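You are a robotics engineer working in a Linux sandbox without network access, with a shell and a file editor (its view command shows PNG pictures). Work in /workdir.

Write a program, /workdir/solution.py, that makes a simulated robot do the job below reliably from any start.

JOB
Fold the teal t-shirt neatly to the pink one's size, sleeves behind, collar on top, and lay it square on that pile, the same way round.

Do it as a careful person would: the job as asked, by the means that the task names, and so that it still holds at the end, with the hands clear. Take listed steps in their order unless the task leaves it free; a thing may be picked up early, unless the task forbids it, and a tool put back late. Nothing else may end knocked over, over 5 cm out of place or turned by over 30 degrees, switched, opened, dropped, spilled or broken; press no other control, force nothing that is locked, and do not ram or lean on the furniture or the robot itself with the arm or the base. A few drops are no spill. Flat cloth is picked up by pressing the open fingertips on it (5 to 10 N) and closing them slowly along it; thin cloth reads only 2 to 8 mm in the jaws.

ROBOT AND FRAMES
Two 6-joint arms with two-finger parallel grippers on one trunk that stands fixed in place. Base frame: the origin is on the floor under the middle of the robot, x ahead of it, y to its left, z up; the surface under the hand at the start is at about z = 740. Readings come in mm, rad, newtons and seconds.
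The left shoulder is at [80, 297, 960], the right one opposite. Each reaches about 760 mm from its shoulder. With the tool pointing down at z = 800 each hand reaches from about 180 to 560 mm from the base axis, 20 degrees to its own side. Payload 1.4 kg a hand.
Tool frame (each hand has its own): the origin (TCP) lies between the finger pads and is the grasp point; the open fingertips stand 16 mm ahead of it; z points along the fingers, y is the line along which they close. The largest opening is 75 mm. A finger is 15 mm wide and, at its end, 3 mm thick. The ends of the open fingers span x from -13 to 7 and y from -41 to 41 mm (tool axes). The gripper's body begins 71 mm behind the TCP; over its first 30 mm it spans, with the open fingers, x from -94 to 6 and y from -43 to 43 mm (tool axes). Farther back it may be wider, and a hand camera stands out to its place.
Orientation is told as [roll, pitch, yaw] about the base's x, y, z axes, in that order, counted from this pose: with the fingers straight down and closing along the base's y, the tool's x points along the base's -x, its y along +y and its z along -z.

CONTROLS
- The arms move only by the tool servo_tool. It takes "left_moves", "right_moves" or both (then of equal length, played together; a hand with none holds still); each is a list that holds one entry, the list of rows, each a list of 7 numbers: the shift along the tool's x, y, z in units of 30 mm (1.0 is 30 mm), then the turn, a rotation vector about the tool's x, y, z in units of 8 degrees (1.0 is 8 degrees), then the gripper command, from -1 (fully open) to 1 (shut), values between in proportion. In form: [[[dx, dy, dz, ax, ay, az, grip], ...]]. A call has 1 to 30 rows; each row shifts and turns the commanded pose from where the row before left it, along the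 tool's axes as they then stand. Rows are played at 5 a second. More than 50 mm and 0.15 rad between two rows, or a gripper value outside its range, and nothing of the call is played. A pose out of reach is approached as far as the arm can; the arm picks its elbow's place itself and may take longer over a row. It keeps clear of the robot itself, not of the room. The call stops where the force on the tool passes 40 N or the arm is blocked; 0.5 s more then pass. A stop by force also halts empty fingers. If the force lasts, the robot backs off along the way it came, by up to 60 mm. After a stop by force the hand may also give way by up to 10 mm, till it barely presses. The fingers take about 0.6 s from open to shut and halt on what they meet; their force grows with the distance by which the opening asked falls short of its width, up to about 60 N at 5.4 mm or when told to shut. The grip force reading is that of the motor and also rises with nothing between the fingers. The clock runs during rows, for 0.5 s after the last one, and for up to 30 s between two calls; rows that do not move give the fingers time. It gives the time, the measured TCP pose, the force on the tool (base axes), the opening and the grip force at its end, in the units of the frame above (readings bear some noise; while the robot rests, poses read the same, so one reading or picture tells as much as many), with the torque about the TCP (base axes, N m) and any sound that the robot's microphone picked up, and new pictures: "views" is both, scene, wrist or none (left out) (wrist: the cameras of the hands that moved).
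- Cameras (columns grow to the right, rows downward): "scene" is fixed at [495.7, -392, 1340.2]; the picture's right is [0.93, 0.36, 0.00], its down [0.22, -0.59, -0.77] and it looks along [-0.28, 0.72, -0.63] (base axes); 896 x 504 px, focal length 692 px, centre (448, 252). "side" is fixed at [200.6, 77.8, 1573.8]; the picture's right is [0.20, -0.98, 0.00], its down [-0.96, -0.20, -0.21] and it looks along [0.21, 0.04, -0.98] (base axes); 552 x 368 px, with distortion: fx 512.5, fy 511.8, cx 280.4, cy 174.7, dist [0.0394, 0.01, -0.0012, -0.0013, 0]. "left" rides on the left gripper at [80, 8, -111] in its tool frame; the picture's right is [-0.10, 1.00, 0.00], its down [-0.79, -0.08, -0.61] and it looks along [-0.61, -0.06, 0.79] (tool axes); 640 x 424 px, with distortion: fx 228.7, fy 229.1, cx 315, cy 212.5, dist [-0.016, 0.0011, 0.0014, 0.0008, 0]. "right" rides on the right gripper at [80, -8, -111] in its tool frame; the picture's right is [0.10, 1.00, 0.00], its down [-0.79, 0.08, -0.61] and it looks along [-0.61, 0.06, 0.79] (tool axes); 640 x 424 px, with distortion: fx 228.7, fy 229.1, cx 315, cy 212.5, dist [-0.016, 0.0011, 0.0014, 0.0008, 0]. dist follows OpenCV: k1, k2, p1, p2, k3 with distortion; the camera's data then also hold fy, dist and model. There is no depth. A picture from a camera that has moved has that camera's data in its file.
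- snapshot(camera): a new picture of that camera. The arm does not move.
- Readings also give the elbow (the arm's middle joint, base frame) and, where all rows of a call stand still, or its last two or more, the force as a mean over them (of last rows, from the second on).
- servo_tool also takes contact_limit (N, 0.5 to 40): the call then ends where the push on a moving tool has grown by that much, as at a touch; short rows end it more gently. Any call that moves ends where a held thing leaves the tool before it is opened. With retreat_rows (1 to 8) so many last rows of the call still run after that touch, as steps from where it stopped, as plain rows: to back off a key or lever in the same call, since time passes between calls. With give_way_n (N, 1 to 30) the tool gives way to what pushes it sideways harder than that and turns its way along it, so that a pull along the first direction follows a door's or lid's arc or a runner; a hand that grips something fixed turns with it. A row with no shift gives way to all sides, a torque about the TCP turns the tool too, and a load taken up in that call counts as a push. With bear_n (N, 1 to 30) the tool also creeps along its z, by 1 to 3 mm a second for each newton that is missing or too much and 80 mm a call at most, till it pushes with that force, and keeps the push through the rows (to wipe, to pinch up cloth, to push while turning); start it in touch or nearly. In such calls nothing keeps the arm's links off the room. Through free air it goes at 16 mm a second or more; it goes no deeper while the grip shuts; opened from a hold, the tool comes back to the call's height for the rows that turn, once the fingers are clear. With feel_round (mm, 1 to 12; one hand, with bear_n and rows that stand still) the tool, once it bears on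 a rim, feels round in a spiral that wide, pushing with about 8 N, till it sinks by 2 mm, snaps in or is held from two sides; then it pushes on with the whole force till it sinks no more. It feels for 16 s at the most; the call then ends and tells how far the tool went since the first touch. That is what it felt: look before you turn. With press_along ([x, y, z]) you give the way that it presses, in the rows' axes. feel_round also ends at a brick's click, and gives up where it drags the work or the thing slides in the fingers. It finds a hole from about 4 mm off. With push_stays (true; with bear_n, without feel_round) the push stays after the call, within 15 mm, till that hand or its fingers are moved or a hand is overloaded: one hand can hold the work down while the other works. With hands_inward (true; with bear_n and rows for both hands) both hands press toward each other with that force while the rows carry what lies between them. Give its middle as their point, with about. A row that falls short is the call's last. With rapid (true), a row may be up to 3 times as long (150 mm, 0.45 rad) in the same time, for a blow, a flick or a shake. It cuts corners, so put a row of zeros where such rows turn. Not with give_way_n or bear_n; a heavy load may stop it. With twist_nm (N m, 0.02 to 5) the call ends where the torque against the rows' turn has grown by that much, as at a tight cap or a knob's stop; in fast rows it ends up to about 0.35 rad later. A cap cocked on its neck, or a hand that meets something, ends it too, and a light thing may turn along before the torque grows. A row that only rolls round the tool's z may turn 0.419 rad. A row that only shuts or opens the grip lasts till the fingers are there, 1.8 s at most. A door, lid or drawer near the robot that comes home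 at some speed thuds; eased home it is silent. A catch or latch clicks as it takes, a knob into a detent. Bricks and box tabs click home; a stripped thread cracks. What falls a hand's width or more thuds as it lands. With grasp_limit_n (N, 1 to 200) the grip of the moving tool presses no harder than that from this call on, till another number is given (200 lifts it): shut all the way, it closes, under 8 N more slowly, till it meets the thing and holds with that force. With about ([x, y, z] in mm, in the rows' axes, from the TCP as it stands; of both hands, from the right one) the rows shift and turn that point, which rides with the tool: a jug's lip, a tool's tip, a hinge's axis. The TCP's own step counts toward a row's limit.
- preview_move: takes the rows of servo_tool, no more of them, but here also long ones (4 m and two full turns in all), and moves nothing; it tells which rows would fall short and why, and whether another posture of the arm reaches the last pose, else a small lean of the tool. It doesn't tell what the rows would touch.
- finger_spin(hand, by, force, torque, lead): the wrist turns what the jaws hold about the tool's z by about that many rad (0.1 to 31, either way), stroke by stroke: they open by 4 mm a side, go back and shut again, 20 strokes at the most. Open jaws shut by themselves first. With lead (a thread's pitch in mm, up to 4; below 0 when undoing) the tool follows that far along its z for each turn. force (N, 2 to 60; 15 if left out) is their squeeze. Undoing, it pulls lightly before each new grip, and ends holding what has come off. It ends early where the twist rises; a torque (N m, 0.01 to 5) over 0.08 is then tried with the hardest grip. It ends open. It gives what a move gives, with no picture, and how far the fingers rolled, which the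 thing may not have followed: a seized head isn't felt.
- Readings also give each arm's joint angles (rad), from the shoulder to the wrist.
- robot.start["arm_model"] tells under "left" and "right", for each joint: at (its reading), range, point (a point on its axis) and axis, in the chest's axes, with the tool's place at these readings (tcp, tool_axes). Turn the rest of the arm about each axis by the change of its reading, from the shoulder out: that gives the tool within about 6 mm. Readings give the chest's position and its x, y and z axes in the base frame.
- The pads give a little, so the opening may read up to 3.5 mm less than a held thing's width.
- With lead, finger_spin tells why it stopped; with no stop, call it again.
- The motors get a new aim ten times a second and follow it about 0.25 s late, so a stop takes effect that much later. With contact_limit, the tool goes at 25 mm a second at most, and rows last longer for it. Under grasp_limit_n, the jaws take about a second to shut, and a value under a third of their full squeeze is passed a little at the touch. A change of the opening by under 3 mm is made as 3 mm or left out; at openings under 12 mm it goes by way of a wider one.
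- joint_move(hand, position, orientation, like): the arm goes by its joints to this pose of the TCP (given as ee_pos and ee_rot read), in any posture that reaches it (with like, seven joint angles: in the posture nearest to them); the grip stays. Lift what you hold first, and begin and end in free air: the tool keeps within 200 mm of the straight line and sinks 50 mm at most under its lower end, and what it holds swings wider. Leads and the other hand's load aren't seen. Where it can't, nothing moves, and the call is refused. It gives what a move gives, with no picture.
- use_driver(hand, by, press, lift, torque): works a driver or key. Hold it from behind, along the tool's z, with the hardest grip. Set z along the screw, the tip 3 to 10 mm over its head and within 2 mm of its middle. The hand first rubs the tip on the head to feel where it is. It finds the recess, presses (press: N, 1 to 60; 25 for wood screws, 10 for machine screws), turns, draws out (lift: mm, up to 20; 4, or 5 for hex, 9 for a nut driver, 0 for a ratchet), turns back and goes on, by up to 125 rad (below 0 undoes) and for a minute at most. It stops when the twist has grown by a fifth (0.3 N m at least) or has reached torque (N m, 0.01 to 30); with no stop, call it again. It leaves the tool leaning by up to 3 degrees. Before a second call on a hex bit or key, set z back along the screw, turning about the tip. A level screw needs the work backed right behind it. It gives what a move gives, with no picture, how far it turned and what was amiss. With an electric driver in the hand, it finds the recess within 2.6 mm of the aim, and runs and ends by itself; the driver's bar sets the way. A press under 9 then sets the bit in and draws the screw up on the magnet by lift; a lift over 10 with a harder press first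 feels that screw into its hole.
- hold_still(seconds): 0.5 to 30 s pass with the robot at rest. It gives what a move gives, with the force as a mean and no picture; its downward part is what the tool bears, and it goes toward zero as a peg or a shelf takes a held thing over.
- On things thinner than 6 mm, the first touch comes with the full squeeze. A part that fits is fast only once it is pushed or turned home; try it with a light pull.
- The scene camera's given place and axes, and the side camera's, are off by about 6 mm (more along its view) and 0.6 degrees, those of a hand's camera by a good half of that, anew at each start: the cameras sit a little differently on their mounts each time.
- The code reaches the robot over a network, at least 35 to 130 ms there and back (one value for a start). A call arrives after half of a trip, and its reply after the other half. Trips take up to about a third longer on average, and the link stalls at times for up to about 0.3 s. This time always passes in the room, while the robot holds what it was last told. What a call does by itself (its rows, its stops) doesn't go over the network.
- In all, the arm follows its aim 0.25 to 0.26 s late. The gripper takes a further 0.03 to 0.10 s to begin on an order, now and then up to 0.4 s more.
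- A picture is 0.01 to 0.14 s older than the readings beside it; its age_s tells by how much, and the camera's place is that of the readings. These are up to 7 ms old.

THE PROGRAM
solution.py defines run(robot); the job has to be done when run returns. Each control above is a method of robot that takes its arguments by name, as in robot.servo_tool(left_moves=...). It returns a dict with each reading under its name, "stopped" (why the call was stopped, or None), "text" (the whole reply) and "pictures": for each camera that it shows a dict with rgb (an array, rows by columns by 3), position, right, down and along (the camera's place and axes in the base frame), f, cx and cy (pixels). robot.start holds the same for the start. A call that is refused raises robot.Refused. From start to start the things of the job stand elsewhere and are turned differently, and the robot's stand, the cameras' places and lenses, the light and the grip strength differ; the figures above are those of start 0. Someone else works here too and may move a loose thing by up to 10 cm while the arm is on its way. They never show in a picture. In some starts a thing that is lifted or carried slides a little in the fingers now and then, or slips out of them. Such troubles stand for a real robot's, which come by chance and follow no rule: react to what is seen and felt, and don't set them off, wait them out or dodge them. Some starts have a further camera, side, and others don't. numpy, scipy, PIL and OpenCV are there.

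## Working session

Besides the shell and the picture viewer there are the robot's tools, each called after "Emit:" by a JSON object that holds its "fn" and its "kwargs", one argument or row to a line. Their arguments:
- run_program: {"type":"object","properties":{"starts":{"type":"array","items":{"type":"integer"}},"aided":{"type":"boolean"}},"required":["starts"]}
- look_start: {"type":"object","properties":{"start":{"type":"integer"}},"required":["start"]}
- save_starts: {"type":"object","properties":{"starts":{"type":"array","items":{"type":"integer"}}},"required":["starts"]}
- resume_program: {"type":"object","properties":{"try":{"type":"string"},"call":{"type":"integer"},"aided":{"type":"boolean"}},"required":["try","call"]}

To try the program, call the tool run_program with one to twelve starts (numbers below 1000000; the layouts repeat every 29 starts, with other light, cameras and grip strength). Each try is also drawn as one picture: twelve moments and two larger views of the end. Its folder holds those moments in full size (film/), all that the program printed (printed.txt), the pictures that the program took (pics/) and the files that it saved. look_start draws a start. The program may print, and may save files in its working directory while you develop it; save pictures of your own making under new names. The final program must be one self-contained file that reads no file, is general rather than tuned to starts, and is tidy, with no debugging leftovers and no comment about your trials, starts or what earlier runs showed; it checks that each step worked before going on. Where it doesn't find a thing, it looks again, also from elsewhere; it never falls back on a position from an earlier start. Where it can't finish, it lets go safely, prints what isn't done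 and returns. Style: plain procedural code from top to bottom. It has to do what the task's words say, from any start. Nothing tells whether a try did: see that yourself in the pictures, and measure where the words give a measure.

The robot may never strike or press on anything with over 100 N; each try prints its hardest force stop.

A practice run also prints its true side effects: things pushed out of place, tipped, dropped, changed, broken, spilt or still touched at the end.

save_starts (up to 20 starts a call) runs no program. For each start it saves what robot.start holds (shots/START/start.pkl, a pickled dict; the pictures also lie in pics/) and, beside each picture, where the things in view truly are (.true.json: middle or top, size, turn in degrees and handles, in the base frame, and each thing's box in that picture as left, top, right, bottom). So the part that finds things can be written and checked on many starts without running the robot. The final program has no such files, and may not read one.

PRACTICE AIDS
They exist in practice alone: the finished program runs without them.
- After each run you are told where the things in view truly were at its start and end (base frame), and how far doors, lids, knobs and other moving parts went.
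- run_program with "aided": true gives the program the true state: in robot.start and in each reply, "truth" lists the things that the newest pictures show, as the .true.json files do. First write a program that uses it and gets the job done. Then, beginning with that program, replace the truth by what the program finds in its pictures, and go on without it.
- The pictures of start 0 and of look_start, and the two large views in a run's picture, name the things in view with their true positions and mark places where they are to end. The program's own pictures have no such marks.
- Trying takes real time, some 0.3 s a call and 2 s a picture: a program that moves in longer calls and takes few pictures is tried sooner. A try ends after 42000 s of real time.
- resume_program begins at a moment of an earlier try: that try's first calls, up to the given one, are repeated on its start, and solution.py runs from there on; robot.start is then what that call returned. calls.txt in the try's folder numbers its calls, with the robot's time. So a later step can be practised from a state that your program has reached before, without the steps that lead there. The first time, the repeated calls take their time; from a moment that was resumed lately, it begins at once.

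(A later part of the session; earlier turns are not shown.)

View /tmp/a.png

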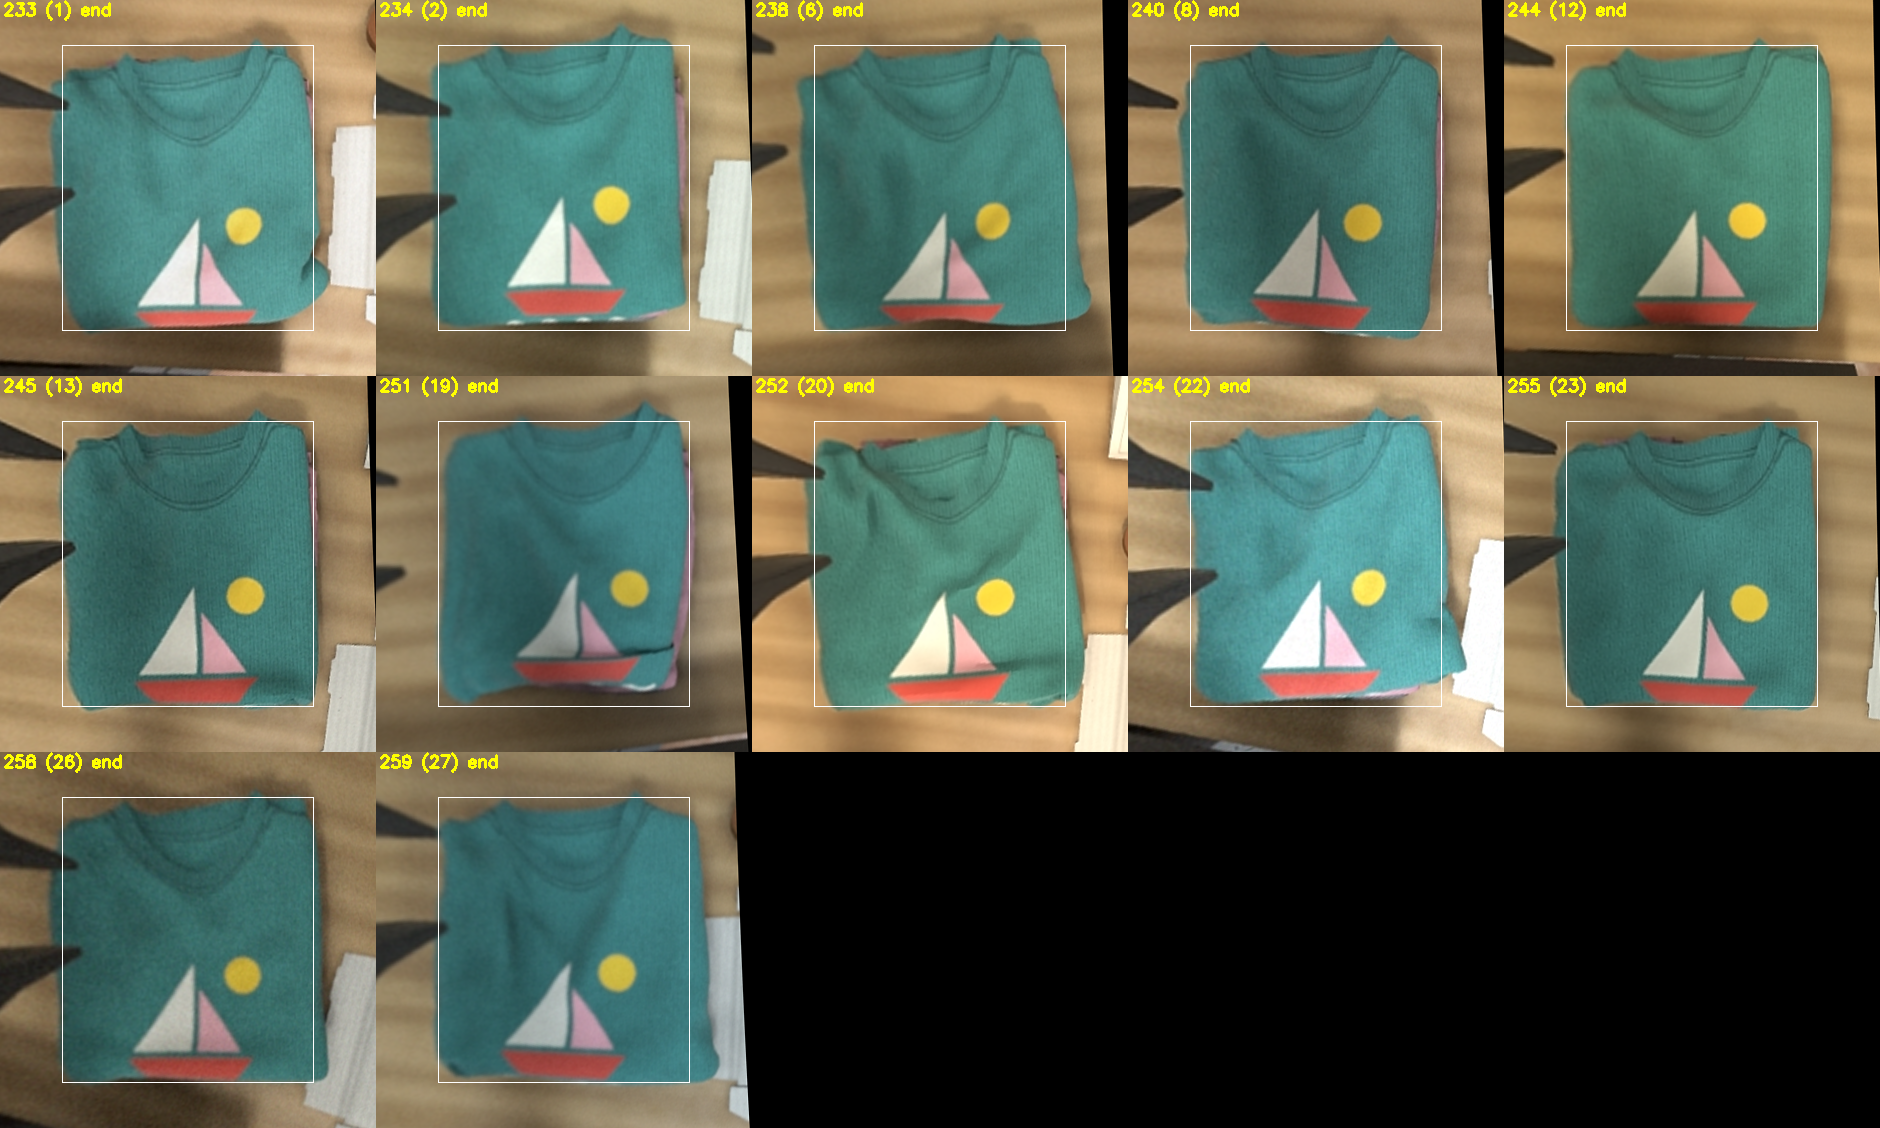

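```bash
cd /workdir; cat dev/tv3.py; ls runs/041_start251 runs/041_start251/pics | head -120; grep -n 'grips\|take_side\|widest\|furrow\|find_halved' runs/041_start251/log.txt | cut -c1-220
```

```text
"""python3 dev/tv3.py BATCH size: rectified top views of every inspection -> /tmp/a.png"""
import sys; sys.path.insert(0,'/workdir/dev')
from multi import *
import re
size=int(sys.argv[2]); out=[]
for d in sorted([d for b in sys.argv[1].split(',') for d in glob.glob(f'/workdir/runs/{b}_start*')],key=lambda d:int(d.split('start')[-1])):
    s=int(d.split('start')[-1]); l=[l for l in open(d+'/log.txt') if '= follow_pile' in l]
    if not l: continue
    f=np.array([float(x) for x in l[-1].split('[')[1].split(']')[0].split()])
    for p in sorted(glob.glob(f'{d}/m_*_right.png')):
        if len(sys.argv)>3 and sys.argv[3] not in p.split('/')[-1]: continue
        im=crop(p,f,size,(-160,160,-160,160),795); k=size/320; cv2.rectangle(im,(int(53*k),int(39*k)),(int(267*k),int(281*k)),(255,255,255),1)
        cv2.putText(im,'%d (%d) %s'%(s,s%29,p.split('_')[-2]),(3,15),0,0.55,(0,255,255),2); out.append(im)
grid(out,1900//size,'/tmp/a.png')
runs/041_start251:
calls.txt
film
film.png
log.txt
m_01_i1_right.pkl
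m_01_i1_right.png
m_02_end_right.pkl
m_02_end_right.png
pics
printed.txt
solution.py
view_001_scene.pkl
view_003_left.pkl
view_004_right.pkl
view_007_left.pkl
view_009_left.pkl
view_011_left.pkl
view_013_left.pkl
view_015_left.pkl
view_017_left.pkl
view_020_right.pkl
view_022_right.pkl
view_024_right.pkl
view_026_right.pkl
view_028_right.pkl
view_030_scene.pkl
view_032_right.pkl
view_034_right.pkl
view_036_left.pkl
view_037_right.pkl
view_038_scene.pkl
view_040_scene.pkl
view_053_right.pkl
view_055_left.pkl
view_056_scene.pkl
view_058_scene.pkl
view_068_left.pkl
view_069_scene.pkl
view_071_scene.pkl
view_081_left.pkl
view_082_scene.pkl
view_084_scene.pkl
view_093_right.pkl
view_094_scene.pkl
view_096_scene.pkl
view_103_left.pkl
view_111_right.pkl
view_113_right.pkl
view_123_right.pkl
view_125_right.pkl

runs/041_start251/pics:
000_left.json
000_left.png
000_right.json
000_right.png
000_scene.json
000_scene.png
000_side.json
000_side.png
001_scene.json
001_scene.png
003_left.json
003_left.png
004_right.json
004_right.png
008_left.json
008_left.png
010_left.json
010_left.png
013_left.json
013_left.png
015_left.json
015_left.png
018_left.json
018_left.png
020_left.json
020_left.png
024_right.json
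024_right.png
026_right.json
026_right.png
029_right.json
029_right.png
031_right.json
031_right.png
034_right.json
034_right.png
036_scene.json
036_scene.png
038_right.json
038_right.png
040_right.json
040_right.png
043_left.json
043_left.png
044_right.json
044_right.png
045_scene.json
045_scene.png
047_scene.json
047_scene.png
066_right.json
066_right.png
069_left.json
069_left.png
070_scene.json
070_scene.png
072_scene.json
072_scene.png
084_left.json
084_left.png
085_scene.json
085_scene.png
087_scene.json
087_scene.png
099_left.json
099_left.png
100_scene.json
31:  grips {'left': array([446.8, 244.4, -79.9,   0. ]), 'right': array([452.8, -66.2,  71.1,   0. ])}
64: 54 take_side/find_halved      t=96.6 l [ 284.9  130.3 1001.5] [ -2.  -3. -13.] F [-3.  1. -3.] w 22.0 0.1  wall 1836
65: 54 take_side/find_halved      t=96.6 r [ 327.  -219.1  980.5] [ 2. -0. 17.] F [1. 0. 1.] w 22.3 0.1  wall 1836
67:    match take_side/find_halved frame [275.5  22.3   7.7] moved [-5.1  4.3 -0.3] lean [-0. -0.  0.] met 0.75 579
68:  = find_halved (array([276.2,  17.3,   7.7]), array([500.4,  48.8,   8. ])) 
69:  grips {'left': array([264.4, 126.8,  -0.3,   4. ])}
70: 57 take_side/pinch            t=98.9 l [266.3 126.  781.4] [-3. -6. -1.] F [-0. -1.  2.] w 42.1 0.2  wall 1843
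72: 59 take_side/pinch            t=100.1 l [263.5 127.4 755.9] [-3. -5. -1.] F [0. 1. 0.] w 42.1 0.1  wall 1864
73: 60 take_side/pinch/bear       t=101.4 l [264.7 126.2 747.5] [-3. -6. -1.] F [0. 0. 1.] w 42.1 0.1  wall 1929
75: 61 take_side/pinch/bear       t=102.2 l [262.8 127.7 746.4] [-3. -6. -1.] F [ 0. -0. -0.] w 37.1 0.1  wall 1949
77: 62 take_side/pinch/set_fingers t=107.9 l [260.8 129.4 744.6] [-3. -6. -1.] F [ 0. -1. -0.] w 1.4 0.0  wall 2233
78: 63 take_side/pinch/shift      t=109.3 l [259.8 131.2 790.9] [-3. -6. -0.] F [ 1. -2. -3.] w 0.0 40.0  wall 2295
79: 64 take_side/pinch            t=110.5 l [266.1 125.1 764.5] [-3. -6. -1.] F [ 3. -2.  0.] w 0.0 40.8  wall 2297
80: 65 take_side/pinch/set_fingers t=111.7 l [265.8 125.4 764.4] [-3. -6. -1.] F [-0.  0.  1.] w 22.0 0.0  wall 2309
81: 66 take_side/pinch/shift      t=113.2 l [265.2 127.  850.4] [-3. -6. -1.] F [ 2.  0. -2.] w 22.0 0.0  wall 2313
82: 67 take_side/find_halved      t=114.9 l [ 286.1  127.5 1000.8] [ -2.  -3. -12.] F [ 2. -2.  1.] w 22.0 0.1  wall 2316
83: 67 take_side/find_halved      t=114.9 r [ 328.4 -221.2  980.6] [ 2. -1. 18.] F [-1. -1.  1.] w 22.3 0.1  wall 2316
85:    match take_side/find_halved frame [275.4  24.1   7.9] moved [-6.   8.   0.2] lean [-0. -0.  0.] met 0.75 581
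86:  = find_halved (array([276.6,  15.4,   7.9]), array([501.4,  45.7,   7.7])) 
87:  grips {'left': array([268.3, 125.3,  -0.1,   4. ])}
88: 70 take_side/pinch            t=117.3 l [267.1 123.7 782.3] [-4. -6. -1.] F [ 0. -0.  2.] w 42.1 0.1  wall 2323
90: 72 take_side/pinch            t=118.5 l [267.7 125.2 755.2] [-3. -6. -1.] F [-3.  2.  2.] w 42.1 0.1  wall 2350
91: 73 take_side/pinch/bear       t=119.8 l [268.4 124.9 747.1] [-3. -6. -0.] F [-0. -1.  2.] w 42.1 0.0  wall 2433
93: 74 take_side/pinch/bear       t=121.1 l [268.6 125.5 746.2] [-3. -6. -0.] F [-1.  0.  3.] w 37.1 0.3  wall 2504
95: 75 take_side/pinch/set_fingers t=126.9 l [267.2 127.1 744.8] [-3. -6. -1.] F [-1. -0.  0.] w 2.9 5.6  wall 2760
96: 76 take_side/pinch/shift      t=128.2 l [266.4 128.2 790.2] [-3. -6. -1.] F [ 1. -1. -2.] w 1.8 52.1  wall 2817
97: 77 take_side/pinch            t=129.4 l [269.3 125.5 765.8] [-3. -6. -1.] F [-1.  1.  1.] w 1.8 51.8  wall 2863
98: 78 take_side/pinch/set_fingers t=130.5 l [268.4 126.2 764.3] [-3. -6. -1.] F [ 0. -1.  0.] w 22.0 0.0  wall 2903
99: 79 take_side/pinch/shift      t=132.1 l [268.6 127.5 850.5] [-3. -6. -0.] F [-0. -0. -2.] w 22.0 0.1  wall 2926
100: 80 take_side/find_halved      t=133.6 l [ 284.4  129.7 1001. ] [ -3.  -3. -12.] F [-1.  1. -1.] w 22.0 0.0  wall 2928
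101: 80 take_side/find_halved      t=133.6 r [ 330.3 -220.1  980.7] [ 2. -1. 18.] F [-1. -0. -1.] w 22.3 0.1  wall 2928
103:    match take_side/find_halved frame [266.2  29.5   7.5] moved [-7.5 -1.   0.6] lean [ 0. -0. -0.] met 0.55 577
104:  = find_halved (array([266.2,  29.5,   7.5]), array([494.1,  57.3,   6.9])) 
105:  grips {'left': array([261.7, 139.9,  -0.5,   4. ])}
106: 83 take_side/pinch            t=136.0 l [261.  136.9 781.8] [-3. -6. -1.] F [ 2. -1. -0.] w 41.8 0.0  wall 2935
108: 85 take_side/pinch            t=137.2 l [261.6 140.9 755.6] [-3. -6. -1.] F [-1.  0.  1.] w 41.8 0.1  wall 2954
109: 86 take_side/pinch/bear       t=138.6 l [260.6 141.1 746.6] [-3. -6. -1.] F [ 1. -2. -0.] w 41.8 0.1  wall 2993
111: 87 take_side/pinch/bear       t=139.8 l [259.6 142.6 745.6] [-3. -6. -1.] F [ 1. -1.  1.] w 36.7 0.1  wall 3040
113: 88 take_side/pinch/set_fingers t=141.6 l [260.5 142.8 745.5] [-3. -6. -1.] F [ 1. -0.  2.] w 3.2 51.6  wall 3101
114: 89 take_side/pinch/shift      t=142.9 l [260.2 144.2 790.7] [-3. -6. -1.] F [-0. -0. -1.] w 3.2 51.9  wall 3158
115: 90 take_side                  t=144.9 l [262.  143.2 776.4] [-39.  -0.   7.] F [ 1.  0. -1.] w 3.2 51.7  wall 3223
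116: 91 take_side                  t=147.1 r [461.9  51.1 910. ] [  3. -31.  30.] F [-5. -5. -2.] w 22.3 0.1  wall 3278
117: 92 take_side                  t=148.5 r [462.8 126.6 852.8] [  3. -32.  30.] F [ 1. -0. -0.] w 22.3 0.1  wall 3316
118:    match take_side frame [500.6  61.7   8.9] moved [ 8.2 -9.5  6. ] lean [-0. -0.  0.] met 0.81 553
119:  grips {'right': array([460.5, 159.3,  32.5,  31. ])}
120: 95 take_side/pinch            t=150.1 r [461.2 158.6 781.5] [  3. -31.  30.] F [ 2.  4. -0.] w 42.5 0.1  wall 3363
122: 97 take_side/pinch            t=151.3 r [458.  159.3 755.7] [  3. -31.  30.] F [-3. -5.  1.] w 42.5 0.0  wall 3393
123: 98 take_side/pinch/bear       t=153.4 r [458.8 161.7 748. ] [  4. -33.  30.] F [5. 7. 3.] w 42.5 0.1  wall 3447
124: 99 take_side/pinch/bear       t=156.3 r [460.4 160.2 747.7] [  6. -38.  28.] F [4. 6. 5.] w 5.4 34.3  wall 3539
125:100 take_side/pinch/set_fingers t=157.2 r [459.8 160.2 746.6] [  6. -38.  28.] F [1. 1. 6.] w 5.4 35.0  wall 3566
126:101 take_side/pinch/shift      t=158.6 r [443.4 139.6 760. ] [  0. -24.  31.] F [-1. -1.  0.] w 5.4 33.6  wall 3606
127:  = take_side ({'left': np.float64(-108.31011302828358), 'right': np.float64(86.42605250170408)}, np.float64(-1.9522972737538562)) 
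128:  = widest_swing -87.0 [-28, -28, -30, -30, -30, -28, -30, 0, 0] draw () trim [-6.  0.  0.]
141:  = widest_swing -87.0 [-28, -28, -30, -30, -30, -28, -30, 0, 0] draw (0,) trim [-6.  0.  0.]
154:  = furrow 0.11
167:  = furrow 0.01
```

View /workdir/runs/041_start251/film.png

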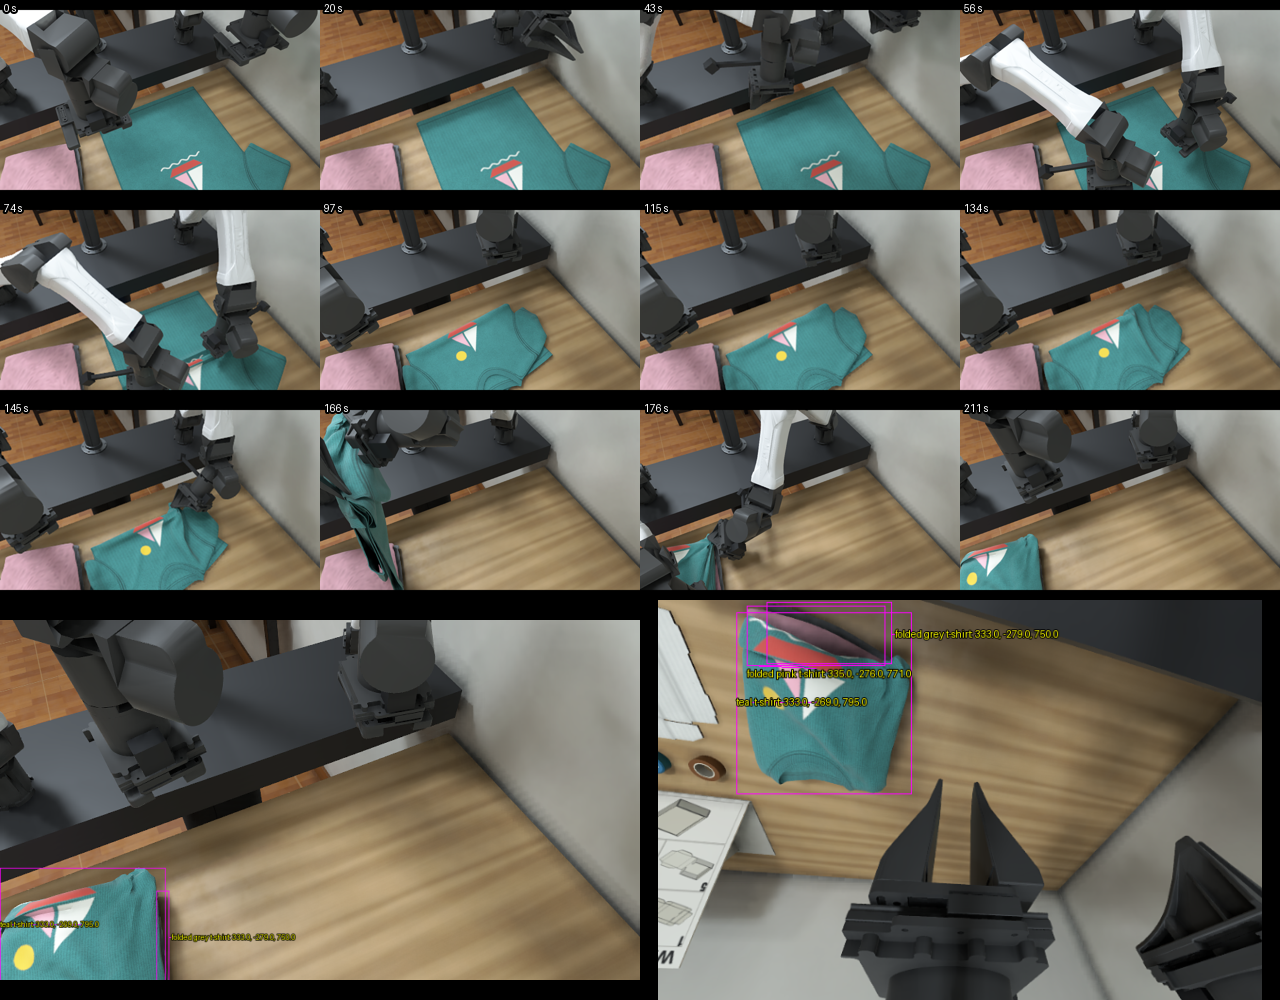

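```bash
cd /workdir; for d in runs/041_start*; do echo $d $(grep 'take_side/pinch/shift' $d/log.txt | awk '{for(i=1;i<=NF;i++) if($i=="w") printf "%s ", $(i+1)}') $(grep '= take_side' $d/log.txt | sed 's/np.float64//g' | cut -c14-) $(grep -o 'wall [0-9]*' $d/log.txt | tail -1); done; python3 dev/tv3.py 041 316
```

```text
runs/041_start233 4.0 4.3 ({'left': (-107.26382317439463), 'right': (79.83795030664156)}, (7.339878166861293)) wall 6317
runs/041_start234 4.0 5.6 ({'left': (-109.35459046661151), 'right': (80.8088479056583)}, (3.9099724523181374)) wall 4487
runs/041_start238 6.4 4.2 ({'left': (-104.70711114458226), 'right': (76.35132572812407)}, (4.769288689077656)) wall 6453
runs/041_start240 3.3 5.3 ({'left': (-113.23004781958639), 'right': (84.58439720602831)}, (3.387406239728702)) wall 4152
runs/041_start244 5.1 5.4 ({'left': (-111.48581533440701), 'right': (82.51621996927496)}, (1.0015768939187482)) wall 4065
runs/041_start245 4.2 5.5 ({'left': (-107.56015872968317), 'right': (79.97017009794416)}, (6.938486807086845)) wall 4177
runs/041_start251 0.0 22.0 1.8 22.0 3.2 5.4 ({'left': (-108.31011302828358), 'right': (86.42605250170408)}, (-1.9522972737538562)) wall 4674
runs/041_start252 3.2 5.2 ({'left': (-107.81805330171254), 'right': (80.26120246868281)}, (7.009649653649372)) wall 4399
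runs/041_start254 4.8 5.5 ({'left': (-108.8033227511287), 'right': (80.92194066174123)}, (6.144343511038511)) wall 5398
runs/041_start255 5.3 5.1 ({'left': (-108.66719874899907), 'right': (79.98120631160556)}, (3.2633182121492688)) wall 4113
runs/041_start258 3.2 5.1 ({'left': (-107.30066567082089), 'right': (78.69474939350503)}, (3.681248286041332)) wall 4158
runs/041_start259 4.2 5.0 ({'left': (-108.4425320719999), 'right': (80.22907785023735)}, (5.165516362666727)) wall 5321
```

View /tmp/a.png

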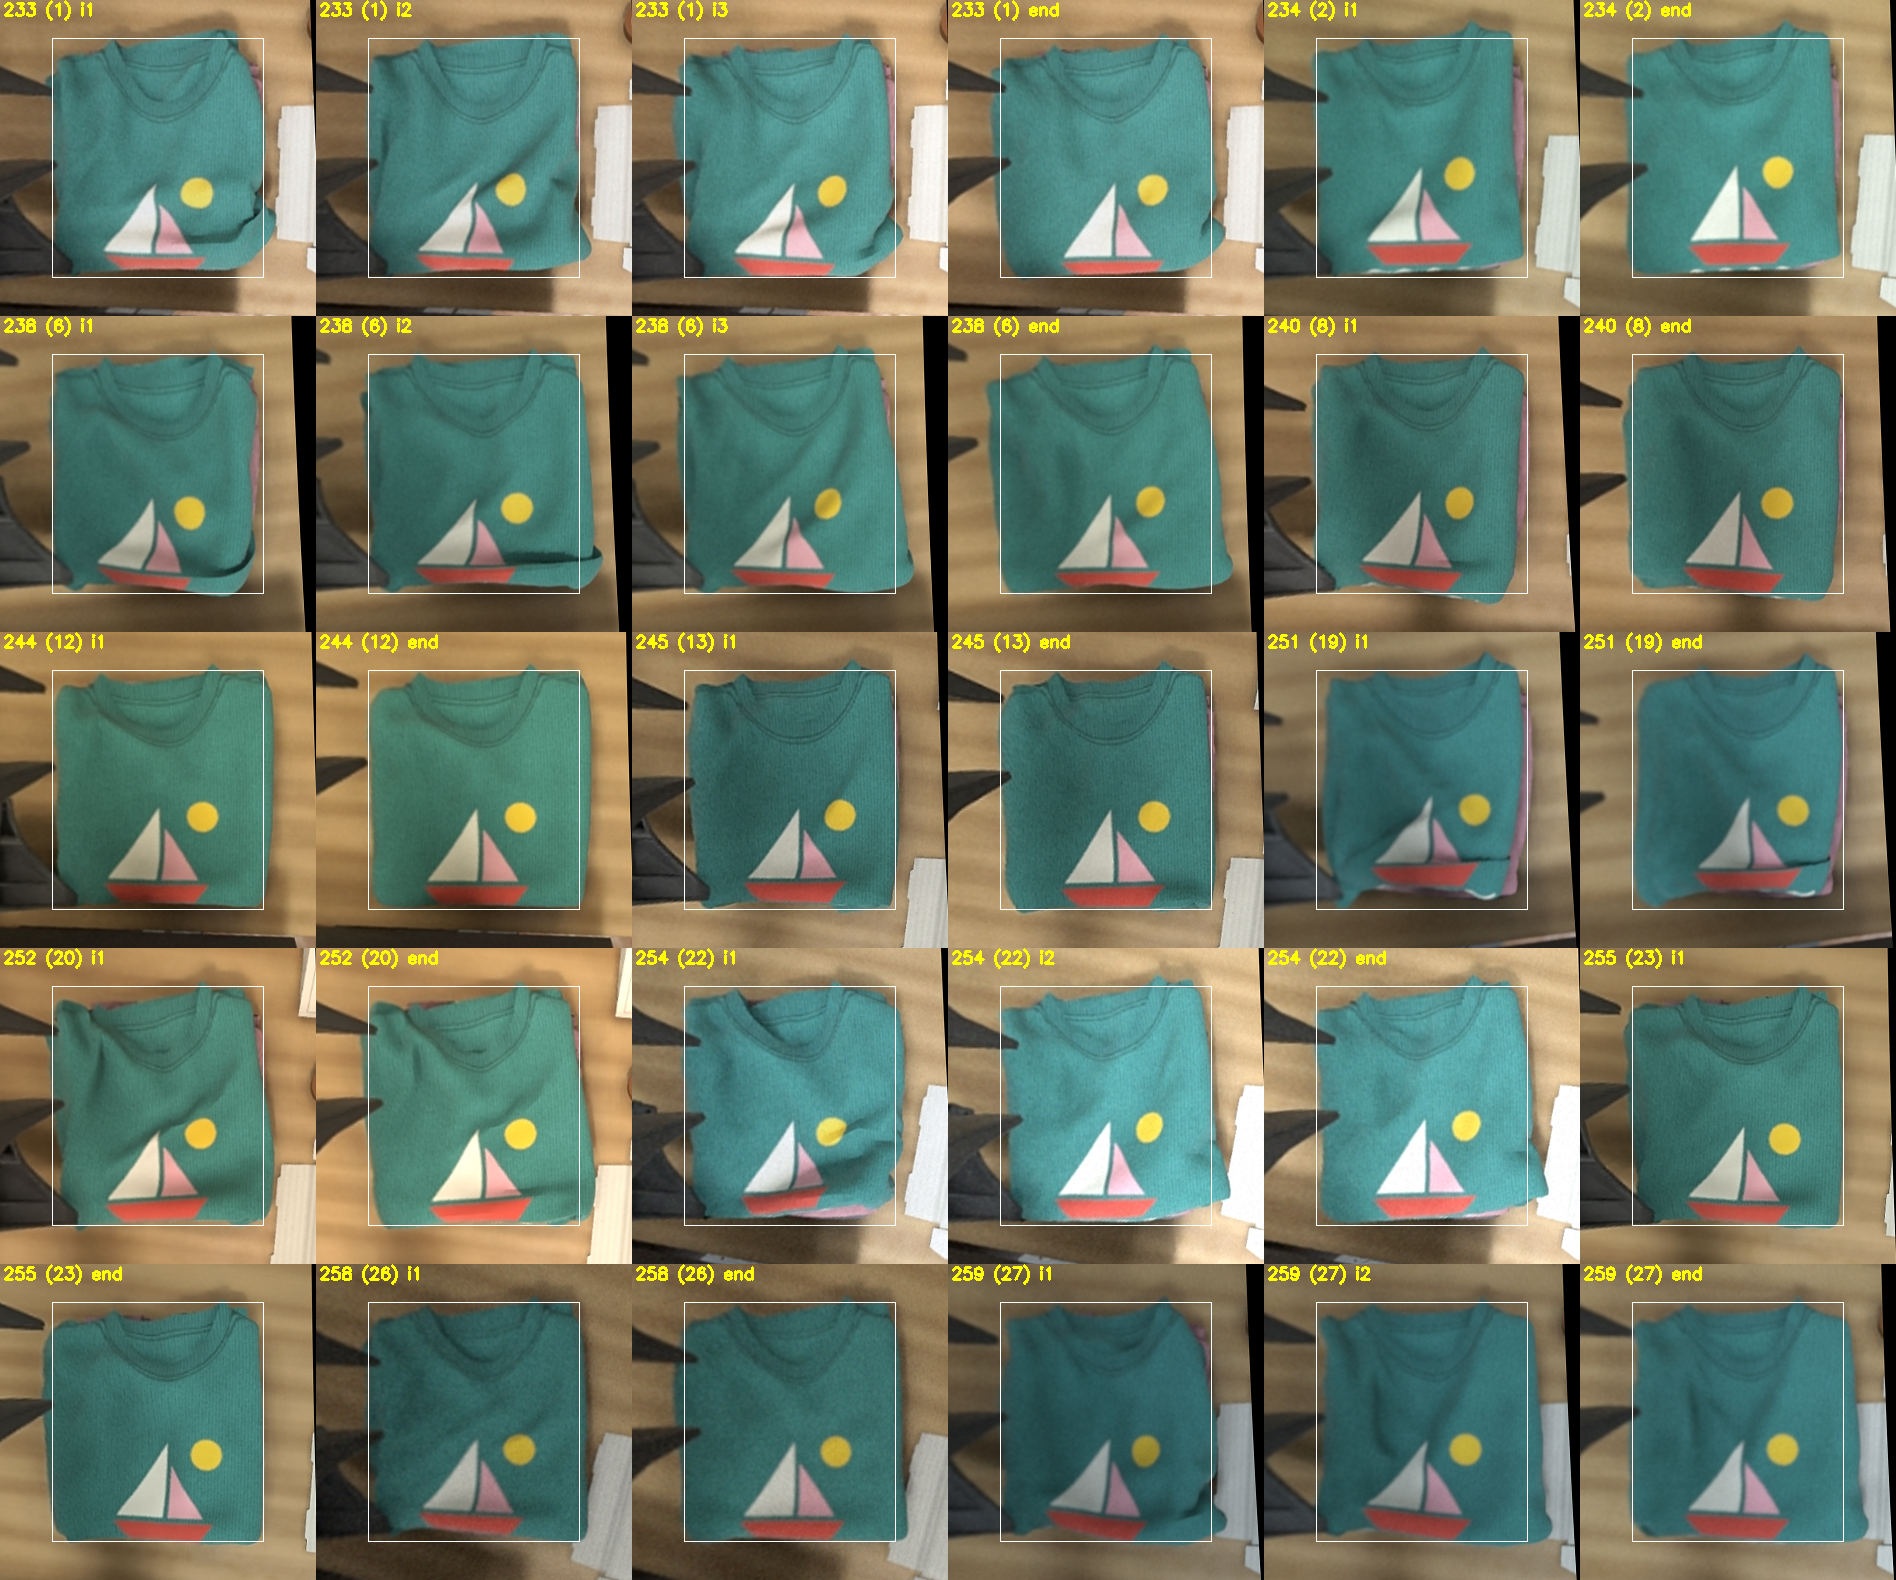

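```bash
cd /workdir; cat dev/sizes.py; python3 dev/sizes.py 033 034 035 040 | cut -c1-200; diff dev/src_040/e_job.py src/e_job.py; diff dev/src_040/a_head.py src/a_head.py
```

```text
import glob,re,sys,numpy as np
np.set_printoptions(precision=1,suppress=True)
for b in sys.argv[1:]:
    A=[];F=[]
    for d in sorted(glob.glob(f'/workdir/runs/{b}_start*')):
        L=[[int(x) for x in re.findall(r'-?\d+',l)][:4] for l in open(d+'/printed.txt') if l.startswith('Its')]
        t=open(d+'/log.txt').read()
        if not L or 'inspect end' not in t: continue
        n=len(re.findall('widest',t))-1
        fh=re.findall(r'find_halved \(array\(\[(.*?)\]\), array\(\[(.*?)\]',t)[-1]; nk=float(fh[1].split(',')[2])-float(fh[0].split(',')[2])
        sw=re.findall(r'widest_swing (\S+)',t)[0]; w=re.findall(r"'width': np.float64\((.{5})",t)[0]
        print(b,d.split('start')[1],'n',n,'sw',sw,'w',w,'nk %.1f'%nk,L,'len %d wid %d'%(L[-1][0]+L[-1][2],L[-1][1]+L[-1][3]),'pleat',[x.split(',')[-1] for x in re.findall(r'inspect \w+ \[(.*?)\]',t)])
        if n==1: A.append(L[-1]); F.append(L[0])
    A=np.array(A); F=np.array(F)
    if len(A): print(b,'single landings: first',F.mean(0),'end',A.mean(0),A.std(0),'len',(A[:,0]+A[:,2]).mean().round(),(A[:,0]+A[:,2]).std().round(),'wid',(A[:,1]+A[:,3]).mean().round(),(A[:,1]+A[:,3]).std().round())
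033 117 n 3 sw -56.0 w 214.1 nk 0.3 [[-7, 9, 9, -4], [0, 6, 3, 5], [1, 5, 13, 3]] len 14 wid 8 pleat [' 2.87', ' 2.42', ' 0.6']
033 118 n 1 sw -62.0 w 213.5 nk 4.4 [[-1, 0, 16, -7], [0, 9, 18, -10]] len 18 wid -1 pleat [' 0.16', ' 0.21']
033 119 n 3 sw -84.0 w 214.7 nk 2.8 [[-5, 4, 5, -6], [-6, 3, 3, 22], [-6, -6, 12, 24]] len 6 wid 18 pleat [' 4.57', ' 4.86', ' 5.03']
033 123 n 3 sw -84.0 w 212.4 nk -0.3 [[5, 26, 4, 1], [6, 20, 6, 17], [9, 20, 3, 13]] len 12 wid 33 pleat [' 0.72', ' 0.25', ' 0.2']
033 128 n 2 sw -84.0 w 212.1 nk 3.9 [[4, 0, 6, 0], [13, 12, 0, 0], [15, 16, 1, 3]] len 16 wid 19 pleat [' 1.13', ' 0.22', ' 0.21']
033 129 n 3 sw -78.0 w 214.0 nk 5.3 [[-28, 11, 30, -6], [-13, 15, 9, -1], [-8, 12, 5, 17]] len -3 wid 29 pleat [' 3.21', ' 3.81', ' 3.32']
033 133 n 1 sw -84.0 w 213.7 nk 2.7 [[4, 6, 4, -7], [2, 20, 3, -6]] len 5 wid 14 pleat [' 0.83', ' 0.57']
033 136 n 3 sw -58.0 w 213.0 nk 4.3 [[17, 3, -5, 1], [10, 14, -6, 13], [5, 8, 1, 1]] len 6 wid 9 pleat [' 0.92', ' 0.94', ' 0.21']
033 138 n 2 sw -58.0 w 213.7 nk 4.5 [[7, 9, 0, 0], [-2, 9, 4, 12], [-2, 16, 3, 16]] len 1 wid 32 pleat [' 4.56', ' 0.46', ' 0.3']
033 141 n 3 sw -84.0 w 211.5 nk 4.5 [[-5, -3, 17, -8], [1, 5, 0, 1], [-1, 11, 4, 2]] len 3 wid 13 pleat [' 1.62', ' 1.59', ' 2.72']
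033 142 n 1 sw -72.0 w 216.4 nk 3.6 [[10, 3, -1, 1], [8, 10, 0, 4]] len 8 wid 14 pleat [' 0.2', ' 0.2']
033 143 n 1 sw -78.0 w 212.4 nk 3.7 [[14, 18, 0, -14], [12, 17, 11, -7]] len 23 wid 10 pleat [' 0.19', ' 0.19']
033 single landings: first [ 6.8  6.8  4.8 -6.8] end [ 5.5 14.   8.  -4.8] [4.8 4.6 7.  5.3] len 14.0 7.0 wid 9.0 6.0
034 145 n 1 sw -84.0 w 212.2 nk 1.8 [[19, 9, -9, -6], [19, 13, -9, -5]] len 10 wid 8 pleat [' 0.2', ' 0.11']
034 146 n 1 sw -56.0 w 212.2 nk 0.6 [[12, 1, 9, -5], [10, 6, 8, -3]] len 18 wid 3 pleat [' 0.12', ' 0.14']
034 148 n 1 sw -84.0 w 214.0 nk 2.7 [[4, 3, 1, 9], [2, 6, 3, 10]] len 5 wid 16 pleat [' 0.14', ' 0.42']
034 149 n 1 sw -84.0 w 213.1 nk 1.9 [[3, 2, 0, -4], [2, 9, 1, -1]] len 3 wid 8 pleat [' 0.14', ' 0.15']
034 152 n 1 sw -84.0 w 212.2 nk 0.9 [[9, 6, -1, -9], [9, 13, -1, -9]] len 8 wid 4 pleat [' 0.28', ' 0.2']
034 155 n 1 sw -84.0 w 218.6 nk 2.9 [[4, 2, 5, -7], [4, 5, 4, -6]] len 8 wid -1 pleat [' 0.25', ' 0.36']
034 158 n 1 sw -84.0 w 213.5 nk 1.8 [[6, 0, 10, -1], [7, 1, 8, 0]] len 15 wid 1 pleat [' 0.25', ' 0.18']
034 161 n 1 sw -80.0 w 212.3 nk 0.8 [[8, 11, 0, 1], [10, 16, 0, 1]] len 10 wid 17 pleat [' 0.38', ' 0.3']
034 165 n 1 sw -66.0 w 211.3 nk 0.3 [[14, 2, 3, -1], [12, 4, 6, 0]] len 18 wid 4 pleat [' 0.14', ' 0.11']
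034 166 n 1 sw -76.0 w 214.8 nk 0.3 [[12, 3, -3, 0], [10, 3, -2, 0]] len 8 wid 3 pleat [' 0.66', ' 0.3']
034 170 n 1 sw -84.0 w 213.7 nk 2.7 [[4, 2, 6, -12], [2, 4, 7, -11]] len 9 wid -7 pleat [' 0.16', ' 0.48']
034 173 n 1 sw -84.0 w 210.0 nk 1.8 [[0, 0, 19, 9], [-3, 5, 17, 11]] len 14 wid 16 pleat [' 0.16', ' 0.33']
034 single landings: first [ 7.9  3.4  3.3 -2.2] end [ 7.   7.1  3.5 -1.1] [5.7 4.4 6.2 6.3] len 10.0 5.0 wid 6.0 7.0
035 147 n 3 sw -53.0 w 211.5 nk 1.1 [[39, 2, -7, -14], [34, -1, -5, -11], [23, 4, -3, -18]] len 20 wid -14 pleat [' 0.07', ' 0.07', ' 0.1']
035 150 n 1 sw -87.0 w 212.6 nk 1.5 [[16, 13, -5, -2], [16, 10, -3, -1]] len 13 wid 9 pleat [' 0.16', ' 0.15']
035 151 n 3 sw -87.0 w 212.6 nk 2.7 [[-12, 0, 12, -6], [-10, 0, 11, 13], [-9, 1, 9, 12]] len 0 wid 13 pleat [' 1.64', ' 3.21', ' 1.98']
035 153 n 3 sw -87.0 w 210.1 nk 1.7 [[5, 7, -4, -9], [9, 11, -3, 6], [0, 6, 11, 16]] len 11 wid 22 pleat [' 1.8', ' 2.54', ' 0.18']
035 154 n 1 sw -87.0 w 213.3 nk 6.1 [[-5, 1, 21, -1], [-6, 2, 19, 2]] len 13 wid 4 pleat [' 0.33', ' 0.12']
035 156 n 1 sw -87.0 w 210.7 nk 1.4 [[22, 6, -1, -9], [22, 10, 0, -4]] len 22 wid 6 pleat [' 0.1', ' 0.1']
035 157 n 1 sw -87.0 w 210.1 nk 1.1 [[14, 7, -1, 3], [12, 11, 0, 6]] len 12 wid 17 pleat [' 0.32', ' 0.14']
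035 159 n 1 sw -87.0 w 214.9 nk 0.5 [[6, -4, 11, 8], [7, 1, 2, 10]] len 9 wid 11 pleat [' 0.26', ' 0.63']
035 160 n 1 sw -87.0 w 211.3 nk 0.8 [[10, 10, 0, -7], [8, 13, 5, -5]] len 13 wid 8 pleat [' 0.11', ' 0.16']
035 162 n 1 sw -87.0 w 211.7 nk 4.4 [[13, 1, -5, 1], [10, 5, -1, 1]] len 9 wid 6 pleat [' 0.39', ' 0.31']
035 163 n 1 sw -87.0 w 211.6 nk 1.8 [[0, 0, 10, 3], [0, 1, 9, 3]] len 9 wid 4 pleat [' 0.34', ' 0.58']
035 181 n 1 sw -85.0 w 214.4 nk 1.5 [[15, 6, -5, -5], [15, 8, -3, -5]] len 12 wid 3 pleat [' 0.14', ' 0.14']
035 single landings: first [10.1  4.4  2.8 -1. ] end [9.3 6.8 3.1 0.8] [8.  4.4 6.7 4.8] len 12.0 4.0 wid 8.0 4.0
040 194 n 1 sw -63.0 w 211.1 nk 1.9 [[16, -4, -4, -1], [14, -2, 0, 2]] len 14 wid 0 pleat [' 0.32', ' 0.33']
040 198 n 1 sw -87.0 w 210.4 nk 1.3 [[6, 8, 2, 10], [4, 8, 6, 8]] len 10 wid 16 pleat [' 0.18', ' 0.16']
040 200 n 1 sw -87.0 w 215.4 nk 2.2 [[15, -3, -4, 8], [14, 6, 4, 9]] len 18 wid 15 pleat [' 0.93', ' 0.4']
040 204 n 2 sw -59.0 w 214.1 nk 1.1 [[12, 0, -1, -10], [6, 5, 0, 15], [6, 11, 2, 17]] len 8 wid 28 pleat [' 2.12', ' 0.29', ' 0.2']
040 209 n 2 sw -87.0 w 215.0 nk 2.7 [[4, 6, -1, 0], [4, 3, 0, 15], [4, 4, 1, 13]] len 5 wid 17 pleat [' 3.17', ' 0.14', ' 0.12']
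040 215 n 1 sw -87.0 w 210.2 nk -0.1 [[5, 3, 1, 14], [3, 13, 2, 19]] len 5 wid 32 pleat [' 0.63', ' 0.26']
040 single landings: first [10.5  1.  -1.2  7.8] end [8.8 6.2 3.  9.5] [5.3 5.4 2.2 6.1] len 12.0 5.0 wid 16.0 11.0
154c154
<         spot, yaw = place(frame, (MIDDLE - SIDE[hand] * ASKEW, SIDE[hand] * WIDE)), frame[2] + {LEFT: -80, RIGHT: 70}[hand]
---
>         spot, yaw = place(frame, (MIDDLE, SIDE[hand] * WIDE)), frame[2] + {LEFT: -80, RIGHT: 70}[hand]
221c221
< def lay_keys(rig, frame, held, fold, trim):
---
> def lay_keys(rig, frame, held, fold, trim, draw=0):
224c224,225
<     trim tells how much farther ahead to land it, and how much farther to the right to trail its crease and its shoulder.
---
>     trim tells how much farther ahead to land it, and how much farther to the right to trail its crease and its shoulder;
>     draw, how far to draw it ahead as it touches down, if the robot's stand leaves room for that.
235c236
<     draw = np.clip(place(frame, (held[LEFT] + u, 94))[0] - STAND[0] - 6, 0, DRAW)
---
>     draw = np.clip(place(frame, (held[LEFT] + u, 94))[0] - STAND[0] - 6, 0, draw)
276c277
<     trim = np.array([np.clip(2 * turn - 5, -6, 8), 0, 0])
---
>     trim, draw = np.array([np.clip(2 * turn - 7, -6, 8), 0, 0]), 0
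282c283
<         keys = lay_keys(rig, frame, held, fold, trim)
---
>         keys = lay_keys(rig, frame, held, fold, trim, draw)
296c297,299
<         trim = np.clip(trim + off * [0.6, -1, -1] - [0, 5, 5], -22, 22)
---
>         if faults.get('it has a pleat', 0) > 1:
>             off, draw = off + [10, 10, 0], DRAW
>         trim = np.clip(trim + off * [0.6, -1, -1] - [0, 8, 8], -22, 22)
347c350,351
<     faults = {'it is not of the pink shirt\'s size': abs(beyond[:2] + beyond[2:]).max() / 25,
---
>     edges = (first + middle + last) / 3
>     faults = {'it is not of the pink shirt\'s size': abs(edges[:2] + edges[2:]).max() / 25,
51d50
< ASKEW = 3                               # the left hand pinches this much nearer the hem, the right one farther from it
58,59c57,58
< AHEAD = 8                               # the shirt is trailed this far ahead, since it creeps toward the robot
< DRAW = 32                               # it is drawn ahead by this much as it touches down, lest its crease curl under
---
> AHEAD = 5                               # the shirt is trailed this far ahead, since it creeps toward the robot
> DRAW = 32                               # after a pleat it is drawn ahead by this much as it touches down, lest its crease curl under
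63c62
< LANDINGS = 3                            # how often the shirt is laid on the pile at the most
---
> LANDINGS = 4                            # how often the shirt is laid on the pile at the most
```

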